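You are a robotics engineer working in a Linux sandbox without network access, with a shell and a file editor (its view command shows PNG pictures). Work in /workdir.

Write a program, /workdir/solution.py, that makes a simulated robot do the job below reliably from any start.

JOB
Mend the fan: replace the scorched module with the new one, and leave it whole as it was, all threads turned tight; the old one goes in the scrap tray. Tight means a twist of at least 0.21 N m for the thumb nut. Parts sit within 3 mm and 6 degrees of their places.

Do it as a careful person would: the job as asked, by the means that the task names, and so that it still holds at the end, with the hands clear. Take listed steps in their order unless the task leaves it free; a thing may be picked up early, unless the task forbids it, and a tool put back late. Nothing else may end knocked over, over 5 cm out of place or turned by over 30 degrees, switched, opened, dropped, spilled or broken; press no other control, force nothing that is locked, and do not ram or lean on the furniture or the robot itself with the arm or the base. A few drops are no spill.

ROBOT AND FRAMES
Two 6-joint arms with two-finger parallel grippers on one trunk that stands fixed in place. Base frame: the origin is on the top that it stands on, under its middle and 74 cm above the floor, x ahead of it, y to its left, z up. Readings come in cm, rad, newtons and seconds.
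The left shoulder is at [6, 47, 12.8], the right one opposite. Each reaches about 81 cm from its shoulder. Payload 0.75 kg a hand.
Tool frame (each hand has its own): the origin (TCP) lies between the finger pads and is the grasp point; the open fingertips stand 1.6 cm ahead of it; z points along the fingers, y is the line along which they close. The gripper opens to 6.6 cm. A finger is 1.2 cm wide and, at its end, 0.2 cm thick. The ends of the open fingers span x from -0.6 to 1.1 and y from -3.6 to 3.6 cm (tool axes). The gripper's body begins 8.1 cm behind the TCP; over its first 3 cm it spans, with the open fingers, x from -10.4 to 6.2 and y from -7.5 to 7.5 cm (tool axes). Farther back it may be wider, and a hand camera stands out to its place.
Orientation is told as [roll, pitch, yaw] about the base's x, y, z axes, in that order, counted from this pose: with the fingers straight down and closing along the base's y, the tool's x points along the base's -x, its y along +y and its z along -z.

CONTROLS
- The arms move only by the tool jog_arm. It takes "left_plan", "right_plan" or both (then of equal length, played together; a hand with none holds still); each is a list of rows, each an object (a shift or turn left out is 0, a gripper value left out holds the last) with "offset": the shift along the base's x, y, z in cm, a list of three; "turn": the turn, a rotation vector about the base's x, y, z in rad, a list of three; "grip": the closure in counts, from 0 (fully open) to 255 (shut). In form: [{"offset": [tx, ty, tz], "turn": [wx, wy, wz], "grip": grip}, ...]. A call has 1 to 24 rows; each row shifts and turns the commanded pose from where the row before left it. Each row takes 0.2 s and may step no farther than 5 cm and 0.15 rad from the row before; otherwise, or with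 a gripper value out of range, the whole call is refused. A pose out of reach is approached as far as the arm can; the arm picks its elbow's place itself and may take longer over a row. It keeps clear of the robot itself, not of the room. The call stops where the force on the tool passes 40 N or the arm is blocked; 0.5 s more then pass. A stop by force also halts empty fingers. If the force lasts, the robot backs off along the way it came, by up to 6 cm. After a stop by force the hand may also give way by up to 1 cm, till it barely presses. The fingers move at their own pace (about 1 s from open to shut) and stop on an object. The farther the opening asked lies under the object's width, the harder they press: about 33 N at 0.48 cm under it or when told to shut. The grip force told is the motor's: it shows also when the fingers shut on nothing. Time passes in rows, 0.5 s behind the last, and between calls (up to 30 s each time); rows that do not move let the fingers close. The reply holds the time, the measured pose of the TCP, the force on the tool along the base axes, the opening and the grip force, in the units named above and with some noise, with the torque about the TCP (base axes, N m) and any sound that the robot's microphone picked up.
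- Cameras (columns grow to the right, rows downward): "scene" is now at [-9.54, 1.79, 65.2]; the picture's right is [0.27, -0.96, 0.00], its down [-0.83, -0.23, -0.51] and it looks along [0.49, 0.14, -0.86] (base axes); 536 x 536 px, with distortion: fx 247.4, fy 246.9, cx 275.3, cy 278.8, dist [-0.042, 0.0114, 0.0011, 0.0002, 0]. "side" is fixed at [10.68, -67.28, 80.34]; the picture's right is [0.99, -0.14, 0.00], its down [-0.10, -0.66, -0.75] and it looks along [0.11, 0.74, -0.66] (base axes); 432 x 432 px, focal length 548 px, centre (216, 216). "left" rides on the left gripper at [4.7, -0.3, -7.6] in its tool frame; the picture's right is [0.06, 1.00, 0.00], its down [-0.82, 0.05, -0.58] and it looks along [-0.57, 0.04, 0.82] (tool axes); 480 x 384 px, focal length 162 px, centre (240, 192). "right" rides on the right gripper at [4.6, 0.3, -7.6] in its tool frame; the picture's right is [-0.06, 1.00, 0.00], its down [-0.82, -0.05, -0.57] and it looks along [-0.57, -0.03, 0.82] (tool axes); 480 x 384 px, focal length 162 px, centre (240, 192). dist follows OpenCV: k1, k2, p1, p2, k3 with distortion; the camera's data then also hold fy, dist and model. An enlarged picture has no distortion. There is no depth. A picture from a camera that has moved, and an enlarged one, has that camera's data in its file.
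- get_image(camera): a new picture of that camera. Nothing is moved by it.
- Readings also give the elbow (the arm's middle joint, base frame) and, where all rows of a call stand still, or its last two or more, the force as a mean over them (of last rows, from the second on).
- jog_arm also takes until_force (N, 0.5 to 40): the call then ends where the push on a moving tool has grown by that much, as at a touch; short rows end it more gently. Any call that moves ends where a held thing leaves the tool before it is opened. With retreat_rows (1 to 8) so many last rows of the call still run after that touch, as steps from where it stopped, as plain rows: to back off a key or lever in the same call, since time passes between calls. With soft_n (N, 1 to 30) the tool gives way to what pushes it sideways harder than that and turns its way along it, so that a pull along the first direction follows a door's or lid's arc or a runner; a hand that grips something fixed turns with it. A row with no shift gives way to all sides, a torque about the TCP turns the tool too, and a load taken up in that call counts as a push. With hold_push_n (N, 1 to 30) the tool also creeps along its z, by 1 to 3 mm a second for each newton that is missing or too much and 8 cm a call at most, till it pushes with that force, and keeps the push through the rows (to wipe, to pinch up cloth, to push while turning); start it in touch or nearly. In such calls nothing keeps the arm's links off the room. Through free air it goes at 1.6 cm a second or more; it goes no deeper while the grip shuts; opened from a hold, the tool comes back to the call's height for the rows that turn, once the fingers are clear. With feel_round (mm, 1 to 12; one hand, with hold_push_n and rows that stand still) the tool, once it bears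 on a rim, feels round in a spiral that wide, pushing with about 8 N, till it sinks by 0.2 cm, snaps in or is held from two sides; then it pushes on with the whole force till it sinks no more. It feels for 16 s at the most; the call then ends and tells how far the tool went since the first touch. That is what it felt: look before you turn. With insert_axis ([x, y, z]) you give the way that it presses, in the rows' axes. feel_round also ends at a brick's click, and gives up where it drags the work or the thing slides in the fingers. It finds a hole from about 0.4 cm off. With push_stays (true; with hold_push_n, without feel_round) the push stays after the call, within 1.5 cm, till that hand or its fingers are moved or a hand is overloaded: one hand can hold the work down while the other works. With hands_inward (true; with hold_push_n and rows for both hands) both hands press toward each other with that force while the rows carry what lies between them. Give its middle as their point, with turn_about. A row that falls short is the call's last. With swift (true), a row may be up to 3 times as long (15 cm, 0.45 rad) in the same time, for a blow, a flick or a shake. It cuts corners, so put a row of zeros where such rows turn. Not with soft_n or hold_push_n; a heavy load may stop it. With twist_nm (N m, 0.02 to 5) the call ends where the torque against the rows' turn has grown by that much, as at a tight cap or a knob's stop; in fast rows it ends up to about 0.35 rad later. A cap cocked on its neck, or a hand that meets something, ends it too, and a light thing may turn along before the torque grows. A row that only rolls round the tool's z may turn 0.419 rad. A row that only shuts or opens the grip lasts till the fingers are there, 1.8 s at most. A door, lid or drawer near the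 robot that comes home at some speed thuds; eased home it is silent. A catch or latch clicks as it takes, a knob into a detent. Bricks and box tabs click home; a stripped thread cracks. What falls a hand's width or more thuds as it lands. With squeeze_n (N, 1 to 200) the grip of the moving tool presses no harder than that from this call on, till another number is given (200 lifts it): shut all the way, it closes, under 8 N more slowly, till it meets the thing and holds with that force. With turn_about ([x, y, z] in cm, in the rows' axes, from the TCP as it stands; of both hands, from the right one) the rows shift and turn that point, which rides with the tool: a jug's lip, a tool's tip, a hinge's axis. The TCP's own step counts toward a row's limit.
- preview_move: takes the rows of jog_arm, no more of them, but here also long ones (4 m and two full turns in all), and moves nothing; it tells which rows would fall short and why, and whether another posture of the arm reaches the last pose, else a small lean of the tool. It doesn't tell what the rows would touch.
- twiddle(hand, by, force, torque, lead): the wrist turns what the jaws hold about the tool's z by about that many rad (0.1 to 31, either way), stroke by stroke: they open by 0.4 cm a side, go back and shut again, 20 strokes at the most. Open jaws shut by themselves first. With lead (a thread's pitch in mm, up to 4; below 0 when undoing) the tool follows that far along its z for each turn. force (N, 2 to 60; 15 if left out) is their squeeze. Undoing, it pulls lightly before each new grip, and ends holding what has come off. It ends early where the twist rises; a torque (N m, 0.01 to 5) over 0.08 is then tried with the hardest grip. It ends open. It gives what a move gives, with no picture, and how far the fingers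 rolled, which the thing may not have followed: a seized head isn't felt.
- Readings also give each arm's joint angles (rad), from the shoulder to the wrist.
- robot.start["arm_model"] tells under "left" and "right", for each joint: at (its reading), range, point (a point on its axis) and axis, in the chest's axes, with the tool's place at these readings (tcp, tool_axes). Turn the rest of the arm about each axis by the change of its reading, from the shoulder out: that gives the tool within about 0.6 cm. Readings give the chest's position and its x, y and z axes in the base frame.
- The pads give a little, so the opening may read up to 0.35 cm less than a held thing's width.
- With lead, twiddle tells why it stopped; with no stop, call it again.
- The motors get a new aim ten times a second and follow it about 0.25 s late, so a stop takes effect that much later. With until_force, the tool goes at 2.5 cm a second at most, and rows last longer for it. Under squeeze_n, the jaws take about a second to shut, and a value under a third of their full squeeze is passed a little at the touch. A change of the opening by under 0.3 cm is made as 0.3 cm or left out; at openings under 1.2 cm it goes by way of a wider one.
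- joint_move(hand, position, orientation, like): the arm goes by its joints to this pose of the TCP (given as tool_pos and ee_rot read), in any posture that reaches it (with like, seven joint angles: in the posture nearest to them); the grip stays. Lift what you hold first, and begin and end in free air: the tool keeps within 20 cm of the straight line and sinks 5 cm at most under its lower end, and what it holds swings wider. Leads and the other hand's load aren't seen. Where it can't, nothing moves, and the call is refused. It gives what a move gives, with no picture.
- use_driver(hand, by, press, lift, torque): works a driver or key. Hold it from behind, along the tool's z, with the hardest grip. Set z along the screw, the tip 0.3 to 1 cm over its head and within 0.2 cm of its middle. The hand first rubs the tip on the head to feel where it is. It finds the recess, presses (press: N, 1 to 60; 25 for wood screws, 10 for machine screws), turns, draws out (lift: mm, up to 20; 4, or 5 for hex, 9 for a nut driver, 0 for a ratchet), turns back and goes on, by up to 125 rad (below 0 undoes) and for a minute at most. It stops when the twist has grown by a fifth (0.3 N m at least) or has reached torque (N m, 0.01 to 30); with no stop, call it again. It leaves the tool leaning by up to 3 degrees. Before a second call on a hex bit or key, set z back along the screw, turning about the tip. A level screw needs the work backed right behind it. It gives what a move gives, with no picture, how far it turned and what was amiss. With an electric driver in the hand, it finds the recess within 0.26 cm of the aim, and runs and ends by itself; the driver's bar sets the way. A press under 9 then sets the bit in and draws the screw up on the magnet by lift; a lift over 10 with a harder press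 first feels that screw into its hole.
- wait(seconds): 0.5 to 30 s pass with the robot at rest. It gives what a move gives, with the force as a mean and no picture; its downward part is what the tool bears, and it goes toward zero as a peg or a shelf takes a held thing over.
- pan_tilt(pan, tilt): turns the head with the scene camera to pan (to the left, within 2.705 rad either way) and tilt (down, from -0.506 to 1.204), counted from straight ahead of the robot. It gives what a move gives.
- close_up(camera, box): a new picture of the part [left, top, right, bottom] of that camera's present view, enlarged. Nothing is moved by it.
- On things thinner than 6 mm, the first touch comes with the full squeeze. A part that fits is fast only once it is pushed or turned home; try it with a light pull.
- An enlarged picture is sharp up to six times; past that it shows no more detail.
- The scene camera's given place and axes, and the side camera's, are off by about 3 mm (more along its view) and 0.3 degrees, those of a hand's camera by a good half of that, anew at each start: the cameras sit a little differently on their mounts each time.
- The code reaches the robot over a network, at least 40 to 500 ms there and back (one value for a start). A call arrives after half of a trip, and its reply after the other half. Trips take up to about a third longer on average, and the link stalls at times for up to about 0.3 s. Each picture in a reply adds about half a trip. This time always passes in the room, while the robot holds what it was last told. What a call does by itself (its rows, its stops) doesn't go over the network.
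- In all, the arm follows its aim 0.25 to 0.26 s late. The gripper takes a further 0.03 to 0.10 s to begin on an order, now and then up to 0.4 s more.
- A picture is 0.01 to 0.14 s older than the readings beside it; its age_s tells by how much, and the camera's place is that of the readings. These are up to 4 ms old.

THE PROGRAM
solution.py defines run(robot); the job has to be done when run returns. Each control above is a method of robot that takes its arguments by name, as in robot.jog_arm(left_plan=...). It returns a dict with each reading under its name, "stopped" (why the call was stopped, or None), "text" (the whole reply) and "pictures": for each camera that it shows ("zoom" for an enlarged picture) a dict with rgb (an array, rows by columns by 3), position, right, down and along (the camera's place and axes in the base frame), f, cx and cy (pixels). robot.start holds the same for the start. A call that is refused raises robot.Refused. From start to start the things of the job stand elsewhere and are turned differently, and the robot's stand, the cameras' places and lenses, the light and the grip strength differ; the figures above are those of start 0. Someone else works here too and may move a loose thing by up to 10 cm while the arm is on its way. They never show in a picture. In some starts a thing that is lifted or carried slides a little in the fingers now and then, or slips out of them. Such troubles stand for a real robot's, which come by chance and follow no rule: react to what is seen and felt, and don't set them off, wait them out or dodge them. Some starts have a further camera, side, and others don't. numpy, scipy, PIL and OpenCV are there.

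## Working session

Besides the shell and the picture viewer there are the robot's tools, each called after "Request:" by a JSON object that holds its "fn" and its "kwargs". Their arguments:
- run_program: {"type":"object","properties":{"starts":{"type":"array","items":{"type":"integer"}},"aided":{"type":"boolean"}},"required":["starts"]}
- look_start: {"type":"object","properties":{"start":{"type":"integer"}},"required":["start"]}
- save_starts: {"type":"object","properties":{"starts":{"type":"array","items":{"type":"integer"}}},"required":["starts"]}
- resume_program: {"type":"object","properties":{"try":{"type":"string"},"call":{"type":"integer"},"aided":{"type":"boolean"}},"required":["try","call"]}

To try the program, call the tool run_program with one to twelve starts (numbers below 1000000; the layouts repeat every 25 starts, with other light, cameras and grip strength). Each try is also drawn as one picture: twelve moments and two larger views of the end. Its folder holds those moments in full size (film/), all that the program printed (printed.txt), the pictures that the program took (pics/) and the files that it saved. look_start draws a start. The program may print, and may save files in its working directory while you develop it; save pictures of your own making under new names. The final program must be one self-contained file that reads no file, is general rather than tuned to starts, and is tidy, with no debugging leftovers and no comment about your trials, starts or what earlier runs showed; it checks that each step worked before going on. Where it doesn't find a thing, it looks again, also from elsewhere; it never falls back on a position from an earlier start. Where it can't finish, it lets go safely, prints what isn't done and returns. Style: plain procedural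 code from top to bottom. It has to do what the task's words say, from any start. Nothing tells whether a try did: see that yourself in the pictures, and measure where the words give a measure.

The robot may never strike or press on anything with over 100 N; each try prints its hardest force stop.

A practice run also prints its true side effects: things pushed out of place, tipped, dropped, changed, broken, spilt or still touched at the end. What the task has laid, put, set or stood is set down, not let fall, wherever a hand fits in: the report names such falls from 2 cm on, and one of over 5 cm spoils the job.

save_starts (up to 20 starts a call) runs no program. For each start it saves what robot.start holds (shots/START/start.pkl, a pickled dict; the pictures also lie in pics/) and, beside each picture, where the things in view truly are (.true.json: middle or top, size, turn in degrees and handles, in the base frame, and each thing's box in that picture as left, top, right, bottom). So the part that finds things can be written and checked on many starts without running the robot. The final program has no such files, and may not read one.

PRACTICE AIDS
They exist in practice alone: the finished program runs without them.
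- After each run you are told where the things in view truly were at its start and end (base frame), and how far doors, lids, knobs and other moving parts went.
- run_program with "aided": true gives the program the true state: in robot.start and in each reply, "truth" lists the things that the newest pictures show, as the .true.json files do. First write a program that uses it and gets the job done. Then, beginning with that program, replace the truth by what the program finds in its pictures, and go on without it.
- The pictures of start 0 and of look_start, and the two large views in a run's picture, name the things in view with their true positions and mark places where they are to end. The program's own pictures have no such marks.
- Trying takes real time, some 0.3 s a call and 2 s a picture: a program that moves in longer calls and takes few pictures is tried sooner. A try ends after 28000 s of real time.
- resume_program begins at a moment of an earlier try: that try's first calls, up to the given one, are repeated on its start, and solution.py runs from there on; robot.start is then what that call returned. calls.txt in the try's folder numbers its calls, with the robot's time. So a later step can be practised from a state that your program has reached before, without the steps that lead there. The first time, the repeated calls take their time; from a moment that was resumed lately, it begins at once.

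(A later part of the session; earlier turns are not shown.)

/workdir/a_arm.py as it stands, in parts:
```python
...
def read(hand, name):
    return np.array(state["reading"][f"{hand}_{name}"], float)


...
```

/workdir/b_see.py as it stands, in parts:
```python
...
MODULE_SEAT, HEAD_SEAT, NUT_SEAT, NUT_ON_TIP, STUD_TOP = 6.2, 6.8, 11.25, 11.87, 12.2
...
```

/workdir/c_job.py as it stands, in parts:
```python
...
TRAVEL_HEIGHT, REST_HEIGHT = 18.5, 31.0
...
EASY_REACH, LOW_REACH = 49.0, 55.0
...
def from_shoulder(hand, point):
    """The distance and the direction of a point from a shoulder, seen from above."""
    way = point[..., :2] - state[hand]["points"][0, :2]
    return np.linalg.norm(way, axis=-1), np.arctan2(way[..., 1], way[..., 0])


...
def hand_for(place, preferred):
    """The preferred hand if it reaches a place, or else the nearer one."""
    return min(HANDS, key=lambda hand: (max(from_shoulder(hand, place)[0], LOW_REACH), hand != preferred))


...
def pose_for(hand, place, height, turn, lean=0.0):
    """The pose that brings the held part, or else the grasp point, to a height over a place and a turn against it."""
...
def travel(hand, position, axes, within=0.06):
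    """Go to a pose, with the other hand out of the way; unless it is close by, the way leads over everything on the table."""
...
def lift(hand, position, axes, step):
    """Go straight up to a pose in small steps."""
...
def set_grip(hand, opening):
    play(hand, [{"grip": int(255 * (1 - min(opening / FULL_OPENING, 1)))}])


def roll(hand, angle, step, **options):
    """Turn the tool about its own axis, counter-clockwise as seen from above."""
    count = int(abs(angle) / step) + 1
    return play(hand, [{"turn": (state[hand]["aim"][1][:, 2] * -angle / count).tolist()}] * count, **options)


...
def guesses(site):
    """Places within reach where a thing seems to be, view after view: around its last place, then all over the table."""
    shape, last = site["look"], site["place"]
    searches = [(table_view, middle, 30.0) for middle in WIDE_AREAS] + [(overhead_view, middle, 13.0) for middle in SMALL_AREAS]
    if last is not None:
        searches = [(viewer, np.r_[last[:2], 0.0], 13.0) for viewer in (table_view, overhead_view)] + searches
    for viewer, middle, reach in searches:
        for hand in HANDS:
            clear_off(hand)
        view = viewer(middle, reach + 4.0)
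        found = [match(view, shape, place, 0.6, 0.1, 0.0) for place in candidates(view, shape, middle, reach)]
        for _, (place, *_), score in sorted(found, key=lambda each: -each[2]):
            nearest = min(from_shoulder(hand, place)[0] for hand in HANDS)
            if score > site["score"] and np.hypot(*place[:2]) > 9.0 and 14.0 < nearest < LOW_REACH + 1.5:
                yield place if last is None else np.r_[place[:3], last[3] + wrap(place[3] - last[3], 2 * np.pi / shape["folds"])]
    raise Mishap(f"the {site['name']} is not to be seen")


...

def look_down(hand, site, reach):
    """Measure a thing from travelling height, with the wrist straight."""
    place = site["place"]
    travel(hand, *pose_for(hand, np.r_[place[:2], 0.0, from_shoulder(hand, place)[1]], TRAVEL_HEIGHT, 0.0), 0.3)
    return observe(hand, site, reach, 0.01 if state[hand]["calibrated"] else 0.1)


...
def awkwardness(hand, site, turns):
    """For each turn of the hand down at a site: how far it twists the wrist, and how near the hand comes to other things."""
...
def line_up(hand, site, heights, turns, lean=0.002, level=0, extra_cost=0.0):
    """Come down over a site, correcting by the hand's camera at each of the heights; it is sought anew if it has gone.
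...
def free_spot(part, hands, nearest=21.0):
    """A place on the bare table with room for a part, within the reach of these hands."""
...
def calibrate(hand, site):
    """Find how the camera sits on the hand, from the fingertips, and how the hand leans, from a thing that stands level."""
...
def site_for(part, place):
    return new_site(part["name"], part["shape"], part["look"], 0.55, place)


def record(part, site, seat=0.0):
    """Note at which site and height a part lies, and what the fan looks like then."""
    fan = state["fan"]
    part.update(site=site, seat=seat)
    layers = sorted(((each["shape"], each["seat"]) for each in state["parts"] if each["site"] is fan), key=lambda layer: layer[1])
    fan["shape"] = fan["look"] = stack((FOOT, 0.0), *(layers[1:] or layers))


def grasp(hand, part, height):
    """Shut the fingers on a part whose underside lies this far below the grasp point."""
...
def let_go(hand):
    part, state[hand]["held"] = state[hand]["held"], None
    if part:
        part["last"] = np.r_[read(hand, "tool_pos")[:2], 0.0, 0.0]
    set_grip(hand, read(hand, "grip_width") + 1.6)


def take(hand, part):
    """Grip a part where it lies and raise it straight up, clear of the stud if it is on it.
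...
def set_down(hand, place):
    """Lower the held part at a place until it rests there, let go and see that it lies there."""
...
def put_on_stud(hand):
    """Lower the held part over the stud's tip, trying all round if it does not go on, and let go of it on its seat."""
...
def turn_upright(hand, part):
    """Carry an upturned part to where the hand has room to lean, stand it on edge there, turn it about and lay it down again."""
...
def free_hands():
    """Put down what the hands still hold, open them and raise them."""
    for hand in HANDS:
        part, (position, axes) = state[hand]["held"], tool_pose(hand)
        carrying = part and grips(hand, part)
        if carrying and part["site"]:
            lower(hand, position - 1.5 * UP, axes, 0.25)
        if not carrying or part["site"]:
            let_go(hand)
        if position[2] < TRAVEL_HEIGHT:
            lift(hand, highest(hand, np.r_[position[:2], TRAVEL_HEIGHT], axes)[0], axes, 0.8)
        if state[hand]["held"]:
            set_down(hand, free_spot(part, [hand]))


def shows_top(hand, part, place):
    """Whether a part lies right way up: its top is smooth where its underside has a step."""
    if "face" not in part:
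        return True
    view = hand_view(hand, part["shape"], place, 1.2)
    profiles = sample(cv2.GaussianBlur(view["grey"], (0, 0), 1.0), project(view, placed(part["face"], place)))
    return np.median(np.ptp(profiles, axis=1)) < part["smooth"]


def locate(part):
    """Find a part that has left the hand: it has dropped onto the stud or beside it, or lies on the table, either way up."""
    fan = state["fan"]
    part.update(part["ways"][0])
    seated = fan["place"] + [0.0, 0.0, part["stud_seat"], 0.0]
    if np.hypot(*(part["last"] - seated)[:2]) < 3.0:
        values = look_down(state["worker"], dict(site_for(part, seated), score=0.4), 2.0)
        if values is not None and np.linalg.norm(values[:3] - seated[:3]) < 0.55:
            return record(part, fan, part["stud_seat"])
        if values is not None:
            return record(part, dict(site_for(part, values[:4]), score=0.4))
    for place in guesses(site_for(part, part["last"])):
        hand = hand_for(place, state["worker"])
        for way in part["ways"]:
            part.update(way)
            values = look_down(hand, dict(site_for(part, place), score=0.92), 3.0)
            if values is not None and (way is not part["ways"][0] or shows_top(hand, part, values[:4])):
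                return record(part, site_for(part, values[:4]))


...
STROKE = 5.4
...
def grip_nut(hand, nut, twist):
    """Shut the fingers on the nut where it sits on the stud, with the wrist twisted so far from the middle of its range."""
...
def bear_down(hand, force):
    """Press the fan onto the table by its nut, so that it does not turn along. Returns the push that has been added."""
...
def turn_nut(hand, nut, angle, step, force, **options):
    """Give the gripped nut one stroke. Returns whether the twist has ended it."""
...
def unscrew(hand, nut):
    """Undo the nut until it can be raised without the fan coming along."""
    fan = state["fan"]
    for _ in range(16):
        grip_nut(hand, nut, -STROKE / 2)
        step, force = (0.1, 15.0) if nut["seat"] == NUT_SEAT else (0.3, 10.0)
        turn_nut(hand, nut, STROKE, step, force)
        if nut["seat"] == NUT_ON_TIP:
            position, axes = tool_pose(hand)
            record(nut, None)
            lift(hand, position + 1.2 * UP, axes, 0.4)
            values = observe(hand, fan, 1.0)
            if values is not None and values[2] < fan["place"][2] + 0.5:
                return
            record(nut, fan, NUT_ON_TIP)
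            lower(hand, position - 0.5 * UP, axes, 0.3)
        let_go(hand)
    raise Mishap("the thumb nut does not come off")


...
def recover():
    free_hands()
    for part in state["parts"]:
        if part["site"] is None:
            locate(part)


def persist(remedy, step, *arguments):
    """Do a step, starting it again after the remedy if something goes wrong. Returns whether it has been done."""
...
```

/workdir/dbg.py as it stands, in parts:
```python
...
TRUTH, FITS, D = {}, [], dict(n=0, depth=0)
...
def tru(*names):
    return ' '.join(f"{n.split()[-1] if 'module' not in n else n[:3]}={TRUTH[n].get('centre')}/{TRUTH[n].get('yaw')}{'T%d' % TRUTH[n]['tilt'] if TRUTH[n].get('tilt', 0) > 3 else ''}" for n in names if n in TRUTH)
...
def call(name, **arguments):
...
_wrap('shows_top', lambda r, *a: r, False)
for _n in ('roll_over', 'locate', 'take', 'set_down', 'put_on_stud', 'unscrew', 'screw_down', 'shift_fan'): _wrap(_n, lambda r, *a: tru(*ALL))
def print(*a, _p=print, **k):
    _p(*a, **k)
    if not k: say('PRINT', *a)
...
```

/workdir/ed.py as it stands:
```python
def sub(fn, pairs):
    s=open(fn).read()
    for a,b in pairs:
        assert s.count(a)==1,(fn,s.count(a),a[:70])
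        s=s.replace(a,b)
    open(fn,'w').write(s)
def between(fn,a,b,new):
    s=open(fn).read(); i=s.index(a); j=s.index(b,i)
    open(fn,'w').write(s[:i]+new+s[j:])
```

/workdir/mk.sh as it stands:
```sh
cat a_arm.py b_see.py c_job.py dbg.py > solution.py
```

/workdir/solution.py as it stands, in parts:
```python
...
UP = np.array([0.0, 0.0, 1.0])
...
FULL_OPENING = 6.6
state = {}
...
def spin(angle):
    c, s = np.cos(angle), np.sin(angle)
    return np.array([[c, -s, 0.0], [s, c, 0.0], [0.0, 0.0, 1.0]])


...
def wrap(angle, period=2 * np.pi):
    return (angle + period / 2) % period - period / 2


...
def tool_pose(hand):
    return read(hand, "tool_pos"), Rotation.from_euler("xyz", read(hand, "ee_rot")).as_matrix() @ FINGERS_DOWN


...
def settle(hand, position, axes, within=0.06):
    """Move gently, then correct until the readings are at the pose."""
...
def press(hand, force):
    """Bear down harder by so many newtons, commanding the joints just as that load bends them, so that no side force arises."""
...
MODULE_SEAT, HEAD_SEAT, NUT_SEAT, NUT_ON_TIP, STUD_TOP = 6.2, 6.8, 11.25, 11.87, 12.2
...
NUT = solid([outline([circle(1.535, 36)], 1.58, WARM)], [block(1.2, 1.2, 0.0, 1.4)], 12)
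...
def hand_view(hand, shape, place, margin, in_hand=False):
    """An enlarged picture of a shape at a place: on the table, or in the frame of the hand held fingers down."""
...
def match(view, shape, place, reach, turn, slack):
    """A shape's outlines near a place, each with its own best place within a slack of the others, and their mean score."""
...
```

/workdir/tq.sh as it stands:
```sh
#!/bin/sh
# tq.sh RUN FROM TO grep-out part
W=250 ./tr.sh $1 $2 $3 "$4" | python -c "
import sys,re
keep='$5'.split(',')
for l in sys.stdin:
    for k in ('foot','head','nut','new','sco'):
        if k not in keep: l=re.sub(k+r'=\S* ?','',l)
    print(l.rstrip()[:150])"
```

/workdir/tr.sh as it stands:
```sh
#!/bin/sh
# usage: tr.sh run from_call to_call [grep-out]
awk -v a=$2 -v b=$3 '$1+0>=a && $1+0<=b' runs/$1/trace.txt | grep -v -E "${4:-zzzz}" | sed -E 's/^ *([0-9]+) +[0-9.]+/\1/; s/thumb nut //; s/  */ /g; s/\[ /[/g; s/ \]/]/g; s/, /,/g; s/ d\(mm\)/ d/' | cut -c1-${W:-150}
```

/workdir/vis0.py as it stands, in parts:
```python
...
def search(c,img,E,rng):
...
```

View /workdir/v/m.png

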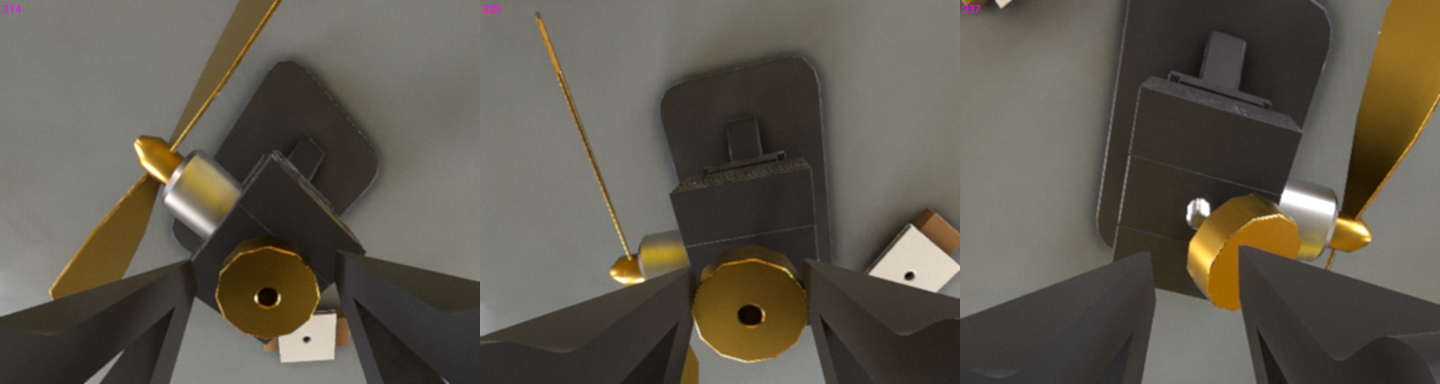

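```bash
cd /workdir && python - <<'EOF'
import glob,re
tot=0;sl=0
for r in sorted(glob.glob('runs/0*_start*')):
    n=int(r[5:8])
    try: L=open(r+'/trace.txt').read().split('\n')
    except: continue
    if not any('screw_down' in l for l in L) and not any('held thing left' in l for l in L): continue
    tot+=1; any_=False
    for i,l in enumerate(L):
        if 'PRINT' in l and ('held thing left' in l or 'has slipped' in l):
            any_=True
            g=[x for x in L[:i] if '< grasp' in x][-1]
            part=re.search(r'< grasp (.*?) w',g)[1]
            ctx=[x.split('>')[1].strip() for x in L[:i] if ' > ' in x][-1]
            rec=next((x for x in L[i:] if '< recover' in x or 'END' in x),'')
            key={'thumb nut':'nut','fan head':'head','scorched module':'sco','new module':'new'}[part]
            m=re.search(key+r'=(\[.*?\]\S*)',rec); f=re.search(r'foot=(\[.*?\])',rec)
            n0=int(l.split()[0]); mv=[x for x in open(r+'/moves.txt') if x.startswith(f'{n0} ')]
            p=re.search(r' p (\[.*?\])',mv[0])[1] if mv else ''
            print(r[5:],part,'|',ctx[:12],'| dt',round(float(l.split()[1])-float(g.split()[1])),'at',p,'->',m and m[1],'foot',f and f[1])
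    sl+=any_
print(tot,sl)
EOF
```

```text
018_start7 fan head | put_on_stud | dt 8 at [10.44 16.22 18.46] -> [6.1, 20.9, 2.2]/-112.0 foot [23.4, 6.4, 6.1]
026_start7 fan head | take fan hea | dt 9 at [22.69  7.46 14.94] -> [22.3, 9.5, 9.0]/-164.0 foot [22.8, 7.8, 6.1]
027_start1002 fan head | put_on_stud | dt 6 at [28.52 57.78 14.03] -> [24.8, 54.8, 2.2]/38.0 foot [22.0, 17.9, 6.1]
027_start1008 fan head | set_down | dt 14 at [24.98 25.52 18.88] -> [32.2, 42.8, 4.0]/-122.0 foot [22.3, 15.5, 6.1]
027_start1010 thumb nut | put_on_stud | dt 5 at [29.04 36.93 12.96] -> [29.1, 43.2, 0.8]/-35.0 foot [23.8, 13.7, 6.1]
028_start1015 thumb nut | unscrew thum | dt 9 at [23.64 10.24 15.45] -> [2.6, 22.1, 5.2]/-159.0 foot [23.7, 10.2, 6.1]
028_start1015 scorched module | take scorche | dt 6 at [38.35 28.32 18.06] -> [34.1, 26.6, 0.3]/-156.0 foot [23.7, 10.2, 6.1]
037_start1035 thumb nut | put_on_stud | dt 6 at [33.92 28.92 12.32] -> [36.3, 32.9, 0.8]/-116.0T180 foot [23.6, 13.1, 6.1]
037_start1035 thumb nut | put_on_stud | dt 7 at [38.92 56.48 10.01] -> [38.8, 56.4, 0.8]/-146.0 foot [23.6, 13.1, 6.1]
038_start1044 fan head | set_down | dt 17 at [27.51 12.93 19.16] -> [36.0, 26.5, 2.2]/-18.0T179 foot [22.5, 4.3, 6.1]
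038_start1046 new module | put_on_stud | dt 6 at [ 8.35  9.42 16.06] -> [3.3, 9.0, 0.3]/-74.0 foot [24.5, 10.0, 6.1]
038_start1046 fan head | put_on_stud | dt 5 at [40.86 30.74 13.26] -> [40.0, 29.2, 2.2]/-21.0 foot [24.4, 9.9, 6.1]
58 9
```

```bash
cd /workdir && python - <<'EOF'
from ed import *
sub('c_job.py',[
('''def look_down(hand, site, reach):
    """Measure a thing from travelling height, with the wrist straight."""
    place = site["place"]
    travel(hand, *pose_for(hand, np.r_[place[:2], 0.0, from_shoulder(hand, place)[1]], TRAVEL_HEIGHT, 0.0), 0.3)
    return observe''','''def hover(hand, place):
    """Go over a place at travelling height with the wrist straight, or stop a little short of it if it is far out."""
    distance, direction = from_shoulder(hand, place)
    short = spin(direction)[:2, 0] * max(distance - EASY_REACH - 2.0, 0.0)
    travel(hand, *pose_for(hand, np.r_[place[:2] - short, 0.0, direction], TRAVEL_HEIGHT, 0.0), 0.3)


def look_down(hand, site, reach):
    """Measure a thing from travelling height."""
    hover(hand, site["place"])
    return observe'''),
('''        if state[hand]["held"]:
            set_down(hand, free_spot(part, [hand]))
''','''        if state[hand]["held"]:
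            set_down(hand, free_spot(part, [hand]))
        set_grip(hand, FULL_OPENING)


def pick_off(hand, nut):
    """If the nut has come to lean on the stud, grip it across its slope and put it on the table. Returns whether it was there."""
    spot = free_spot(nut, [hand])
    perch = state["fan"]["place"] + [0.0, 0.0, NUT_SEAT - 0.2, 0.0]
    hover(hand, perch)
    _, (place, *_), score = match(hand_view(hand, NUT, perch, 3.0), NUT, perch, 2.4, 0.0, 0.0)
    if score < 0.5:
        return False
    direction = from_shoulder(hand, place)[1]
    place[3] = direction + wrap(np.arctan2(place[1] - perch[1], place[0] - perch[0]) - direction, np.pi)
    position, axes = pose_for(hand, place, nut["grasp_height"] + 0.2, 0.0)
    set_grip(hand, nut["width"] + 2.0)
    travel(hand, position + 3.0 * UP, axes, 0.15)
    settle(hand, position, axes, 0.1)
    grasp(hand, nut, nut["grasp_height"] + 0.2)
    lift(hand, position + 2.0 * UP, axes, 0.5)
    set_down(hand, spot)
    return True
'''),
('''            return record(part, dict(site_for(part, values[:4]), score=0.4))
''','''            return record(part, dict(site_for(part, values[:4]), score=0.4))
        if part["shape"] is NUT and pick_off(state["worker"], part):
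            return
''')])
sub('dbg.py',[("for _n in ('roll_over',","for _n in ('pick_off', 'roll_over',")])
EOF
cat > exp_stud.py <<'EOF'

NAMES = {'thumb nut': 'thumb nut', 'fan head': 'stove fan head', 'scorched module': 'scorched module', 'new module': 'new module'}
def experiment(part, count):
    fan, worker = state["fan"], state["worker"]
    rng = np.random.default_rng(int(1000 * abs(fan["place"][0])))
    def get():
        for k in range(4):
            hand = worker if part["site"] is fan else hand_for(part["site"]["place"], worker)
            if not state[hand]["calibrated"]: calibrate(hand, part["site"])
            if part["shape"] is not part["ways"][0]["shape"]:
                turn_upright(hand, part); continue
            spot = free_spot(part, [worker, hand]) if hand != worker else None
            unscrew(hand, part) if part["site"] is fan and part["shape"] is NUT else take(hand, part)
            if spot is None: return
            set_down(hand, spot)
    for k in range(count):
        if not persist(recover, get): return False
        a, r, h = rng.uniform(0, 6.3), rng.uniform(0.1, RMAX), rng.uniform(0.8, HMAX)
        turn = 0.0 if part["shape"]["folds"] == 1 else min(part["grip_turns"], key=lambda t: awkwardness(worker, fan, [t])[0])
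        travel(worker, *pose_for(worker, fan["place"] + [r * np.cos(a), r * np.sin(a), 0, 0], STUD_TOP + h, turn), 0.3)
        let_go(worker); call("wait", seconds=2); call("get_image", camera=worker); call("get_image", camera="scene")
        t, f = TRUTH[NAMES[part["name"]]], TRUTH["stove fan foot"]
        d = (np.array(t["centre"]) - f["centre"]) @ spin(np.radians(f["yaw"]))
        msg = f"drop {k} call {D['n']} r {r:.1f} h {h:.1f} -> {d[0]:.1f} {d[1]:.1f} z {t['centre'][2]} tilt {t.get('tilt', 0):.0f}"
        ok = False
        for attempt in range(2):
            try: recover(); ok = True; break
            except Mishap as e: print("  ", e)
        print(msg, "OK" if ok else "FAIL", "" if not ok else "fan" if part["site"] is fan else part["site"]["place"][:3])
        if not ok: return False
    return True
_bring = bring
def bring(part, goal):
    if part["name"] == WHICH:
        experiment(part, COUNT); raise KeyboardInterrupt
    _bring(part, goal)
_run2 = _run
def _run(robot):
    try: _run2(robot)
    except KeyboardInterrupt: pass
EOF
sh mk.sh; cat exp_stud.py >> solution.py; echo 'WHICH, COUNT, RMAX, HMAX = "thumb nut", 7, 0.9, 3.0' >> solution.py
```

```text
(no output)
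```

Request:
{"fn": "run_program", "kwargs": {"starts": [1100,1101,1102,1106], "aided": true}}

```text
start 1100: the program ran to its end; ended at 953 s after 642 calls; force stops 0; side effects: none; picture: runs/045_start1100/film.png
truly, at the start (base frame, cm): stove fan foot middle [30.6, 17.6, 6.1], turned -104.0 degrees; new module middle [13.4, 6.2, 1.7], turned -118.0 degrees; stove fan head middle [28.9, 18.0, 9.0], turned -104.0 degrees; thumb nut middle [30.6, 17.6, 12.0], turned -104.0 degrees; scrap top [13.3, 28.8, 0.4], turned -146.0 degrees; left curio cabinet left door middle [50.7, -62.7, 26.0], turned to 0.0 degrees (shut 0.0, open 100.0); scrap tray middle [13.3, 28.8, 1.1], turned -146.0 degrees; model car middle [55.5, -52.7, 9.0], turned 120.0 degrees; green swivel arm middle [49.1, 42.1, 1.2], turned -45.0 degrees; stove fan leaflet middle [36.7, -8.6, 13.3], turned -134.0 degrees; blue swivel arm middle [55.5, 48.4, 1.2], turned -45.0 degrees
truly, at the end (base frame, cm): stove fan foot middle [30.3, 18.0, 6.1], turned -103.0 degrees; new module middle [13.4, 6.2, 1.7], turned -118.0 degrees; stove fan head middle [28.6, 18.4, 9.0], turned -103.0 degrees; thumb nut middle [13.4, 22.2, 1.5], turned 23.0 degrees; scrap top [13.1, 29.0, 0.4], turned -147.0 degrees; green swivel arm middle [49.1, 42.1, 1.2], turned -45.0 degrees; scrap tray middle [13.1, 29.0, 1.1], turned -147.0 degrees; stove fan leaflet middle [38.1, -10.0, 13.3], turned -138.0 degrees; module rest middle [13.4, 6.2, 0.7], turned -118.0 degrees; blue swivel arm middle [55.5, 48.4, 1.2], turned -45.0 degrees; tower knob middle [48.7, 61.0, 1.2], turned -135.0 degrees
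truly, parts that move: left curio cabinet left door turns from 0 (shut) to 100 (open) degrees: 0 at the start, 0 to 0 on the way, 0 at the end
drop 0 call 193 r 0.3 h 0.9 -> 8.3 9.1 z 0.8 tilt 0 OK [37.52  7.91  0.03]
   the thumb nut is not to be seen
   the thumb nut is not to be seen
drop 1 call 322 r 0.6 h 2.4 -> -0.3 -17.4 z 1.5 tilt 90 FAIL

start 1101: the program ran to its end; ended at 409 s after 246 calls; force stops 0; side effects: none; picture: runs/045_start1101/film.png
truly, at the start (base frame, cm): stove fan foot middle [16.2, 19.7, 6.1], turned -87.0 degrees; new module middle [7.0, 5.5, 1.7], turned -121.0 degrees; stove fan head middle [14.5, 19.6, 9.0], turned -87.0 degrees; thumb nut middle [16.2, 19.7, 12.0], turned -87.0 degrees; scrap top [26.2, 32.9, 0.4], turned -125.0 degrees; left curio cabinet left door middle [50.7, -62.7, 26.0], turned to 0.0 degrees (shut 0.0, open 100.0); scrap tray middle [26.2, 32.9, 1.1], turned -125.0 degrees; green swivel arm middle [49.1, 42.1, 1.2], turned -45.0 degrees; blue swivel arm middle [55.5, 48.4, 1.2], turned -45.0 degrees; tower knob middle [48.7, 61.0, 1.2], turned -135.0 degrees; dog biscuit middle [53.7, 65.1, 0.8], turned -135.0 degrees
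truly, at the end (base frame, cm): stove fan foot middle [16.2, 19.7, 6.1], turned -87.0 degrees; new module middle [7.0, 5.5, 1.7], turned -121.0 degrees; stove fan head middle [14.5, 19.6, 9.0], turned -87.0 degrees; thumb nut middle [16.2, 19.7, 12.0], turned -87.0 degrees; scrap top [26.2, 32.9, 0.4], turned -125.0 degrees; scrap tray middle [26.2, 32.9, 1.1], turned -125.0 degrees; left curio cabinet left door middle [50.7, -62.7, 26.0], turned to 0.0 degrees (shut 0.0, open 100.0); green swivel arm middle [49.1, 42.1, 1.2], turned -45.0 degrees; stove fan leaflet middle [38.5, 0.3, 13.3], turned -136.0 degrees; blue swivel arm middle [55.5, 48.4, 1.2], turned -45.0 degrees
truly, parts that move: left curio cabinet left door turns from 0 (shut) to 100 (open) degrees: 0 at the start, 0 to 0 on the way, 0 at the end
Trouble: the new module is not to be seen
Trouble: the new module is not to be seen
Trouble: the new module is not to be seen
Trouble: the new module is not to be seen
Trouble: the new module is not to be seen
Trouble: the new module is not to be seen
Trouble: the new module is not to be seen
Trouble: the new module is not to be seen
Not done: find the things; take the thumb nut off; take the head off; put the scorched module in the tray; put the new module on; put the head back; put the thumb nut back; tighten the thumb nut; check the mended fan

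start 1102: the program ran to its end; ended at 808 s after 565 calls; force stops 0; side effects: none; picture: runs/045_start1102/film.png
truly, at the start (base frame, cm): stove fan foot middle [22.1, 18.0, 6.1], turned 157.0 degrees; new module middle [10.0, 7.8, 1.7], turned -150.0 degrees; stove fan head middle [22.8, 19.6, 9.0], turned 157.0 degrees; thumb nut middle [22.1, 18.0, 12.0], turned 157.0 degrees; scorched module middle [22.1, 18.0, 6.5], turned 157.0 degrees; scrap top [28.2, 35.2, 0.4], turned -108.0 degrees; left curio cabinet left door middle [50.7, -62.7, 26.0], turned to 0.0 degrees (shut 0.0, open 100.0); scrap tray middle [28.2, 35.2, 1.1], turned -108.0 degrees; green swivel arm middle [49.1, 42.1, 1.2], turned -45.0 degrees; blue swivel arm middle [55.5, 48.4, 1.2], turned -45.0 degrees; tower knob middle [48.7, 61.0, 1.2], turned -135.0 degrees
truly, at the end (base frame, cm): stove fan foot middle [21.8, 19.1, 6.1], turned 51.0 degrees; new module middle [6.6, 6.3, 1.1], turned 147.0 degrees; stove fan head middle [23.1, 18.0, 9.0], turned 51.0 degrees; thumb nut middle [13.1, 7.6, 1.6], turned 52.0 degrees; scorched module middle [21.7, 19.1, 6.5], turned 50.0 degrees; scrap top [28.2, 35.2, 0.4], turned -108.0 degrees; module rest middle [9.8, 7.7, 0.7], turned -152.0 degrees; scrap tray middle [28.2, 35.2, 1.1], turned -108.0 degrees; stove fan leaflet middle [40.4, -3.7, 13.3], turned -133.0 degrees; left curio cabinet left door middle [50.7, -62.7, 26.0], turned to 0.0 degrees (shut 0.0, open 100.0); green swivel arm middle [49.1, 42.1, 1.2], turned -45.0 degrees
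truly, parts that move: left curio cabinet left door turns from 0 (shut) to 100 (open) degrees: 0 at the start, 0 to 0 on the way, 0 at the end
drop 0 call 179 r 0.5 h 2.5 -> 0.0 0.0 z 12.6 tilt 0 OK fan
Trouble: the fingers have missed the thumb nut
Trouble: the fingers have missed the thumb nut
Trouble: the fingers have missed the thumb nut
Trouble: the fingers have missed the thumb nut
Trouble: the fingers have missed the thumb nut
Trouble: the fingers have missed the thumb nut
Trouble: the fingers have missed the thumb nut
Trouble: the fingers have missed the thumb nut

start 1106: the program ran to its end; ended at 965 s after 539 calls; force stops 0; side effects: sf nut on the floor; picture: runs/045_start1106/film.png
truly, at the start (base frame, cm): stove fan foot middle [28.4, 11.3, 6.1], turned -118.0 degrees; new module middle [14.3, 11.0, 1.7], turned -147.0 degrees; stove fan head middle [26.9, 12.1, 9.0], turned -118.0 degrees; thumb nut middle [28.4, 11.3, 12.0], turned -118.0 degrees; scrap top [29.9, 35.4, 0.4], turned -106.0 degrees; left curio cabinet left door middle [50.7, -62.7, 26.0], turned to 0.0 degrees (shut 0.0, open 100.0); scrap tray middle [29.9, 35.4, 1.1], turned -106.0 degrees; green swivel arm middle [49.1, 42.1, 1.2], turned -45.0 degrees; module rest middle [14.3, 11.0, 0.7], turned -147.0 degrees; stove fan leaflet middle [42.8, -0.8, 13.3], turned -136.0 degrees
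truly, at the end (base frame, cm): stove fan foot middle [28.2, 11.6, 6.1], turned -119.0 degrees; new module middle [14.3, 11.0, 1.7], turned -147.0 degrees; stove fan head middle [26.7, 12.5, 9.0], turned -120.0 degrees; thumb nut middle [42.7, -73.0, -72.4], turned -61.0 degrees; scrap top [29.9, 35.4, 0.4], turned -106.0 degrees; scrap tray middle [29.9, 35.4, 1.1], turned -106.0 degrees; green swivel arm middle [49.1, 42.1, 1.2], turned -45.0 degrees; module rest middle [14.3, 11.0, 0.7], turned -147.0 degrees; stove fan leaflet middle [43.7, -1.8, 13.3], turned -134.0 degrees; blue swivel arm middle [55.5, 48.4, 1.2], turned -45.0 degrees
truly, parts that move: left curio cabinet left door turns from 0 (shut) to 100 (open) degrees: 0 at the start, 0 to 0 on the way, -0 at the end
drop 0 call 204 r 0.9 h 1.7 -> 2.9 7.2 z 0.8 tilt 0 OK [33.1   5.65 -0.03]
   the thumb nut is not to be seen
   the thumb nut is not to be seen
drop 1 call 273 r 0.9 h 1.6 -> 67.0 53.7 z -72.4 tilt 90 FAIL
```

```bash
cd /workdir && ./tq.sh 045_start1102 175 330 'lift|search' nut,foot | head -60; grep -m6 "search\|guess" runs/045_start1101/trace.txt
```

```text
179 > recover
185 > locate thumb nut
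187 fit#16 1 at [21.51 18.11 11.89] d [-1.4 1.68 -1.07] dyaw -1.9 tilt [-0. 0.02] sc 1.00 sh 1.00
187 < locate foot=[22.0,18.9,6.1]/160.0 nut=[22.0,18.9,12.6]/-14.0
187 < recover foot=[22.0,18.9,6.1]/160.0 nut=[22.0,18.9,12.6]/-14.0
187 PRINT drop 0 call 179 r 0.5 h 2.5 -> 0.0 0.0 z 12.6 tilt 0 OK fan
187 > unscrew thumb nut
193 fit#17 4 at [21.56 18.2 0.05] d [-0.84 2.64 -0.74] dyaw 0.1 tilt [0.39 -0.23] sc 0.98 sh 0.81
198 fit#18 4 at [21.56 18.15 0.18] d [-0.02 -0.52 1.27] dyaw -0.0 tilt [0.62 0.55] sc 0.99 sh 0.81
205 < grasp w 2.98 tcp [21.61 18.02 14.19] F [6.8 -8.2 1.7] Tz -0.08 foot=[22.0,18.9,6.1]/160.0 nut=[22.0,18.9,12.6]/-14.0
206 < bear_down 8.3 tcp [21.6 18.02 14.18] F [4.7 -7.1 8.8] Tz 0.01
208 < turn_nut False q6 2.68 seat 11.87 tcp [21.38 18.26 14.14] F [0.4 2.1 -0.3] Tz -0.23
212 fit#19 3 at [21.92 18.61 -0.62] d [3.57 4.61 -8.02] dyaw -0.7 tilt [-0.03 -0.06] sc 0.59 sh 0.16
218 < lower left 0.51 side [0.1 -1.6] tcp [21.39 18.1 14.15] F [1.7 -3.6 -0.4] Tz -0.08
227 fit#20 4 at [21.34 18.27 0.08] d [-2.18 1.24 -0.94] dyaw 0.5 tilt [0.91 0.43] sc 0.68 sh 0.34
230 fit#21 4 at [21.35 18.26 0.1] d [-2.12 1.09 -0.81] dyaw 0.1 tilt [-0.2 0.9] sc 0.66 sh 0.33
236 guess fan [21.56 19.4 0. 1.85] foot=[21.8,19.1,6.1]/105.0 nut=[21.8,19.1,12.6]/-68.0
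241 fit#22 4 at [21.34 18.32 0.08] d [-2.17 -10.82 0.82] dyaw -4.2 tilt [0.08 -0.33] sc 0.96 sh 0.82
247 fit#23 4 at [21.39 18.33 0.01] d [0.45 0.15 -0.69] dyaw 0.2 tilt [0.22 -0.18] sc 0.99 sh 0.88
254 fit#24 4 at [21.37 18.34 0.] d [-0.18 0.11 -0.1] dyaw -0.0 tilt [0.3 -0.22] sc 0.99 sh 0.87
265 fit#25 4 at [21.34 18.27 0.08] d [-0.34 -0.71 0.8] dyaw 0.2 tilt [0.11 -0.18] sc 0.99 sh 0.87
272 < grasp w 2.9 tcp [21.36 18.29 14.05] F [-3.5 6.3 0.7] Tz -0.01 foot=[21.8,19.1,6.1]/105.0 nut=[21.8,19.1,12.6]/-68.0
273 < bear_down 9.3 tcp [21.35 18.28 14.04] F [-3.2 5.8 10.6] Tz -0.02
275 < turn_nut False q6 2.68 seat 11.87 tcp [21.38 17.99 13.96] F [-1. 2.5 0.4] Tz -0.2
279 fit#26 3 at [19.74 17.74 0.5] d [-15.96 -5.3 4.14] dyaw 1.7 tilt [0. -0.] sc 0.63 sh 0.28
284 < lower left 0.89 side [0.4 -0.2] tcp [21.42 17.97 14.35] F [-0.9 0.9 6.9] Tz 0.01
289 fit#27 4 at [20.76 18.1 -0.08] d [-5.79 -1.73 -1.58] dyaw -0.4 tilt [-0.93 0.23] sc 0.29 sh 0.14
292 fit#28 4 at [21.31 17.84 -0.25] d [-0.26 -4.37 -3.33] dyaw -30.4 tilt [-1.59 -1.06] sc 0.53 sh 0.17
298 guess fan [21.34 19.35 0. 0.96] foot=[21.8,19.1,6.1]/51.0 nut=[13.1,7.6,1.6]/52.0T90
301 fit#29 4 at [21.38 18.28 0.08] d [0.47 -10.65 0.82] dyaw -9.4 tilt [-0.22 -0.96] sc 0.67 sh 0.34
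309 guess fan [21.3 19.27 0. 0.96] foot=[21.8,19.1,6.1]/51.0 nut=[13.1,7.6,1.6]/52.0T90
312 fit#30 4 at [21.24 18.34 0.09] d [-0.55 -9.31 0.92] dyaw -8.1 tilt [0.16 -0.32] sc 0.67 sh 0.41
320 guess fan [21.45 19.45 0. 0.91] foot=[21.8,19.1,6.1]/51.0 nut=[13.1,7.6,1.6]/52.0T90
324 fit#31 4 at [21.34 18.31 0.07] d [-1.14 -11.39 0.75] dyaw -6.6 tilt [-0. -1.02] sc 0.66 sh 0.38
329 guess fan [21.15 19.2 0. 0.96] foot=[21.8,19.1,6.1]/51.0 nut=[13.1,7.6,1.6]/52.0T90
   3    1.4  search scene [18. 17.] 30.0
   3    1.4  guess fan [16.32 19.4   0.    4.75] 
   6    4.3  search scene [18. 17.] 30.0
   9    7.5  search scene [ 22. -15.] 30.0
  12   10.7  search scene [35. 30.] 30.0
  15   13.6  search scene [ 5. 30.] 30.0
```

```bash
cd /workdir && python - <<'EOF'
from ed import *
sub('c_job.py',[("np.hypot(*place[:2]) > 9.0 and","np.hypot(*place[:2]) > 6.0 and")])
EOF
sh mk.sh; cat >> solution.py <<'EOF'
_bring = bring
def probe(hand, nut, force, step):
    grip_nut(hand, nut, -1.0)
    added = bear_down(hand, force)
    out = []
    for k in range(5):
        roll(hand, step, 0.05); call("get_image", camera="scene")
        out.append(f"{read(hand,'wrist_torque')[2]}/{TRUTH['stove fan foot']['yaw']:.0f}/{TRUTH['thumb nut']['yaw']:.0f}")
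    press(hand, -added)
    print("probe", force, step, *out)
def pull(hand, nut):
    position, axes = tool_pose(hand)
    lift(hand, position + 1.2 * UP, axes, 0.4); call("get_image", camera="scene")
    print("pulled", tru('stove fan foot', 'thumb nut'))
    record(nut, None)
def bring(part, goal):
    fan, hand = state["fan"], state["worker"]
    unscrew(hand, part)
    put_on_stud(hand)
    grip_nut(hand, part, 0.0); pull(hand, part)
    put_on_stud(hand)
    probe(hand, part, 10.0, 0.1); pull(hand, part)
    travel(hand, *pose_for(hand, fan["place"], STUD_TOP + 2.0, 0.0), 0.04); line_up(hand, fan, [STUD_TOP + 2.0], [0.0]); settle(hand, *pose_for(hand, fan["place"], STUD_TOP + 2.0, 0.0), 0.04)
    let_go(hand); recover()
    if part["site"] is fan:
        probe(hand, part, 10.0, -0.1); let_go(hand)
        probe(hand, part, 10.0, 0.2); pull(hand, part)
    raise KeyboardInterrupt
_run2 = _run
def _run(robot):
    try: _run2(robot)
    except KeyboardInterrupt: pass
EOF
```

```text
(no output)
```

Request:
{"fn": "run_program", "kwargs": {"starts": [1101,1102], "aided": true}}

```text
start 1101: the program ran to its end; ended at 517 s after 401 calls; force stops 0; side effects: none; picture: runs/046_start1101/film.png
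truly, at the start (base frame, cm): stove fan foot middle [16.2, 19.7, 6.1], turned -87.0 degrees; new module middle [7.0, 5.5, 1.7], turned -121.0 degrees; stove fan head middle [14.5, 19.6, 9.0], turned -87.0 degrees; thumb nut middle [16.2, 19.7, 12.0], turned -87.0 degrees; scrap top [26.2, 32.9, 0.4], turned -125.0 degrees; left curio cabinet left door middle [50.7, -62.7, 26.0], turned to 0.0 degrees (shut 0.0, open 100.0); scrap tray middle [26.2, 32.9, 1.1], turned -125.0 degrees; green swivel arm middle [49.1, 42.1, 1.2], turned -45.0 degrees; blue swivel arm middle [55.5, 48.4, 1.2], turned -45.0 degrees; tower knob middle [48.7, 61.0, 1.2], turned -135.0 degrees; dog biscuit middle [53.7, 65.1, 0.8], turned -135.0 degrees
truly, at the end (base frame, cm): stove fan foot middle [16.0, 20.2, 6.1], turned -70.0 degrees; new module middle [7.0, 5.5, 1.7], turned -121.0 degrees; stove fan head middle [14.3, 19.6, 9.0], turned -70.0 degrees; thumb nut middle [-2.6, 16.3, 0.8], turned 12.0 degrees; scrap top [26.2, 32.9, 0.4], turned -125.0 degrees; module rest middle [7.0, 5.5, 0.7], turned -121.0 degrees; left curio cabinet left door middle [50.7, -62.7, 26.0], turned to 0.0 degrees (shut 0.0, open 100.0); scrap tray middle [26.2, 32.9, 1.1], turned -125.0 degrees; stove fan leaflet middle [38.5, 0.3, 13.3], turned -136.0 degrees
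truly, parts that move: left curio cabinet left door turns from 0 (shut) to 100 (open) degrees: 0 at the start, 0 to 0 on the way, 0 at the end
pulled foot=[16.2, 20.1, 6.1]/-86.0 nut=[16.3, 19.7, 13.7]/50.0
probe 10.0 0.1 -0.23/-86/36 -0.29/-85/37 -0.43/-83/40 -0.35/-77/45 -0.33/-72/50
pulled foot=[16.0, 19.9, 6.1]/-70.0 nut=[16.0, 19.9, 13.8]/52.0

start 1102: the program ran to its end; ended at 504 s after 389 calls; force stops 0; side effects: sf nut is still touched; picture: runs/046_start1102/film.png
truly, at the start (base frame, cm): stove fan foot middle [22.1, 18.0, 6.1], turned 157.0 degrees; new module middle [10.0, 7.8, 1.7], turned -150.0 degrees; stove fan head middle [22.8, 19.6, 9.0], turned 157.0 degrees; thumb nut middle [22.1, 18.0, 12.0], turned 157.0 degrees; scorched module middle [22.1, 18.0, 6.5], turned 157.0 degrees; scrap top [28.2, 35.2, 0.4], turned -108.0 degrees; left curio cabinet left door middle [50.7, -62.7, 26.0], turned to 0.0 degrees (shut 0.0, open 100.0); scrap tray middle [28.2, 35.2, 1.1], turned -108.0 degrees; green swivel arm middle [49.1, 42.1, 1.2], turned -45.0 degrees; blue swivel arm middle [55.5, 48.4, 1.2], turned -45.0 degrees; tower knob middle [48.7, 61.0, 1.2], turned -135.0 degrees
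truly, at the end (base frame, cm): stove fan foot middle [21.5, 19.0, 6.1], turned 163.0 degrees; new module middle [10.0, 7.8, 1.7], turned -150.0 degrees; stove fan head middle [22.0, 20.6, 9.0], turned 163.0 degrees; thumb nut middle [21.5, 18.8, 13.9], turned -51.0 degrees; scorched module middle [21.5, 19.0, 6.5], turned 163.0 degrees; scrap top [28.2, 35.2, 0.4], turned -108.0 degrees; module rest middle [10.0, 7.8, 0.7], turned -150.0 degrees; scrap tray middle [28.2, 35.2, 1.1], turned -108.0 degrees; stove fan leaflet middle [40.4, -3.7, 13.3], turned -133.0 degrees; left curio cabinet left door middle [50.7, -62.7, 26.0], turned to 0.0 degrees (shut 0.0, open 100.0); green swivel arm middle [49.1, 42.1, 1.2], turned -45.0 degrees
truly, parts that move: left curio cabinet left door turns from 0 (shut) to 100 (open) degrees: 0 at the start, 0 to 0 on the way, 0 at the end
pulled foot=[21.9, 18.7, 6.1]/157.0 nut=[21.9, 18.6, 13.7]/-14.0
probe 10.0 0.1 -0.36/158/27 -0.42/159/28 -0.24/160/28 -0.27/160/28 -0.41/161/30
pulled foot=[21.6, 18.8, 6.1]/163.0 nut=[21.6, 18.8, 13.8]/32.0
probe 10.0 -0.1 0.01/163/-85 0.04/163/-91 0.05/163/-96 0.01/163/-102 0.02/163/-108
probe 10.0 0.2 -0.04/163/-97 -0.06/163/-86 0.0/163/-74 -0.08/163/-63 -0.04/163/-51
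pulled foot=[21.5, 19.0, 6.1]/163.0 nut=[21.5, 18.8, 13.9]/-51.0
```

```bash
cd /workdir && python - <<'EOF'
from ed import *
sub('c_job.py',[('''    """Undo the nut until it can be raised without the fan coming along."""
    fan = state["fan"]
    for _ in range(16):
        grip_nut(hand, nut, -STROKE / 2)
        step, force = (0.1, 15.0) if nut["seat"] == NUT_SEAT else (0.3, 10.0)
        turn_nut(hand, nut, STROKE, step, force)
''','''    """Undo the nut until it can be raised without the fan coming along. On the stud's tip it may lock against the turn."""
    fan = state["fan"]
    for count in range(16):
        grip_nut(hand, nut, -STROKE / 2)
        if nut["seat"] < NUT_ON_TIP:
            step, force = (0.1, 15.0) if nut["seat"] == NUT_SEAT else (0.3, 10.0)
            turn_nut(hand, nut, STROKE, step, force)
        elif count:
            turn_nut(hand, nut, STROKE, 0.11, 10.0, twist_nm=0.1)
''')])
EOF
./tq.sh 045_start1100 322 480 'lift' nut | cut -c1-110 | head -40; ./tq.sh 045_start1106 200 225 'lift' nut | cut -c1-110 | head; for r in runs/039_*; do awk '/> unscrew/{f=1} /< unscrew/{f=0} f&&/< lower/{n++} END{printf "%d ", n}' $r/trace.txt; done
```

```text
322 > recover
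328 > locate thumb nut
330 fit#38 1 at [30.36 17.99 12.3] d [-3.18 -1.76 2.59] dyaw 0.3 tilt [0.02 -0.] sc 0.23 sh 0.25
330 > pick_off thumb nut
335 < free_spot [32.85 42.08 0. -0.18]
339 < pick_off nut=[13.4,22.2,1.5]/23.0T90
344 search scene [29.94 18.06] 13.0
344 guess [31.97 22.06 0. -0.04] nut=[13.4,22.2,1.5]/23.0T90
348 fit#39 1 at [33.51 20.38 0.36] d [15.44 -16.76 3.6] dyaw -0.0 tilt [0.02 0.07] sc 0.35 sh 0.28
349 fit#40 1 at [33.75 21.16 0.01] d [17.87 -8.95 0.13] dyaw 0.0 tilt [0. 0.01] sc 0.34 sh 0.22
349 guess [31.14 14.88 0. 0.12] nut=[13.4,22.2,1.5]/23.0T90
351 fit#41 1 at [34.16 14.32 -0.05] d [30.22 -5.66 -0.46] dyaw 0.2 tilt [-0. 0.01] sc 0.18 sh 0.22
352 fit#42 1 at [34.23 14.51 -0.07] d [30.92 -3.74 -0.74] dyaw -2.9 tilt [-0. 0.] sc 0.18 sh 0.25
356 search left [29.94 18.06] 13.0
356 guess [25.57 17.76 0. -0.11] nut=[13.4,22.2,1.5]/23.0T90
359 fit#43 1 at [27.98 18.82 -0.09] d [24.17 10.64 -0.94] dyaw 6.6 tilt [-0. 0.01] sc 0.58 sh 0.42
360 fit#44 1 at [28.04 18.8 0.18] d [24.7 10.4 1.82] dyaw -0.7 tilt [-0.02 0.04] sc 0.63 sh 0.42
365 search scene [18. 17.] 30.0
365 guess [11.28 7.28 0. 0.22] nut=[13.4,22.2,1.5]/23.0T90
369 fit#45 1 at [11.38 7.39 -0.07] d [1.05 1.18 -0.74] dyaw -5.5 tilt [-0. 0.] sc 0.47 sh 0.31
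370 fit#46 1 at [11.28 7.37 -0.03] d [0.06 0.92 -0.32] dyaw -0.0 tilt [-0. 0.] sc 0.52 sh 0.31
370 guess [14.1 23. 0. -0.09] nut=[13.4,22.2,1.5]/23.0T90
374 fit#47 1 at [14.1 22.37 -0.08] d [0.02 -6.26 -0.76] dyaw -5.1 tilt [-0. -0.] sc 0.70 sh 0.28
375 fit#48 1 at [14.16 22.21 -0.08] d [0.57 -7.86 -0.85] dyaw -3.6 tilt [-0. -0.] sc 0.72 sh 0.33
375 guess [32.1 21.98 0. -0.06] nut=[13.4,22.2,1.5]/23.0T90
377 fit#49 1 at [33.67 21.24 0.02] d [15.68 -7.36 0.24] dyaw 0.0 tilt [0.01 0.01] sc 0.32 sh 0.22
378 fit#50 1 at [33.79 19.52 -0.07] d [16.89 -24.51 -0.66] dyaw -7.7 tilt [0.01 -0.] sc 0.22 sh 0.25
383 search scene [22. -15.] 30.0
383 guess [11.5 7.07 0. -0.04] nut=[13.4,22.2,1.5]/23.0T90
388 fit#51 1 at [11.42 7.39 -0.1] d [-0.82 3.18 -0.98] dyaw 3.0 tilt [-0.01 0.] sc 0.46 sh 0.25
389 fit#52 1 at [11.43 7.31 -0.05] d [-0.75 2.36 -0.5] dyaw -0.1 tilt [0. 0.01] sc 0.48 sh 0.28
389 guess [31.55 15.2 0. 0.05] nut=[13.4,22.2,1.5]/23.0T90
392 fit#53 1 at [33.7 14.62 0.01] d [21.51 -5.83 0.12] dyaw -0.0 tilt [0.01 0.02] sc 0.14 sh 0.14
393 fit#54 1 at [33.92 14.54 0.04] d [23.75 -6.64 0.39] dyaw -1.3 tilt [0.01 0.01] sc 0.14 sh 0.19
393 guess [26.3 -37.42 0. 0.05] nut=[13.4,22.2,1.5]/23.0T90
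398 fit#55 1 at [27.93 -41.86 0.07] d [16.32 -44.37 0.72] dyaw 0.1 tilt [2.95 1.15] sc 0.29 sh 0.44
399 fit#56 1 at [26.22 -37.42 0.1] d [-0.75 0.05 0.99] dyaw -0.1 tilt [0.65 1.28] sc -0.03 sh 0.42
404 search scene [35. 30.] 30.0
404 guess [11.3 7.38 0. -0.04] nut=[13.4,22.2,1.5]/23.0T90
408 fit#57 1 at [11.41 7.39 -0.1] d [1.12 0.11 -0.97] dyaw -3.9 tilt [-0. 0.01] sc 0.48 sh 0.31
204 > recover
211 > locate thumb nut
213 fit#15 1 at [28.86 10.97 12.17] d [5.1 -7.83 2.93] dyaw 0.0 tilt [0.02 0.03] sc 0.36 sh 0.42
213 > pick_off thumb nut
218 < free_spot [2.68 16.38 0. -1.68]
222 < pick_off nut=[33.1,5.6,0.8]/70.0
0 0 0 0 0 0 0 0 0 0 0 0 
```

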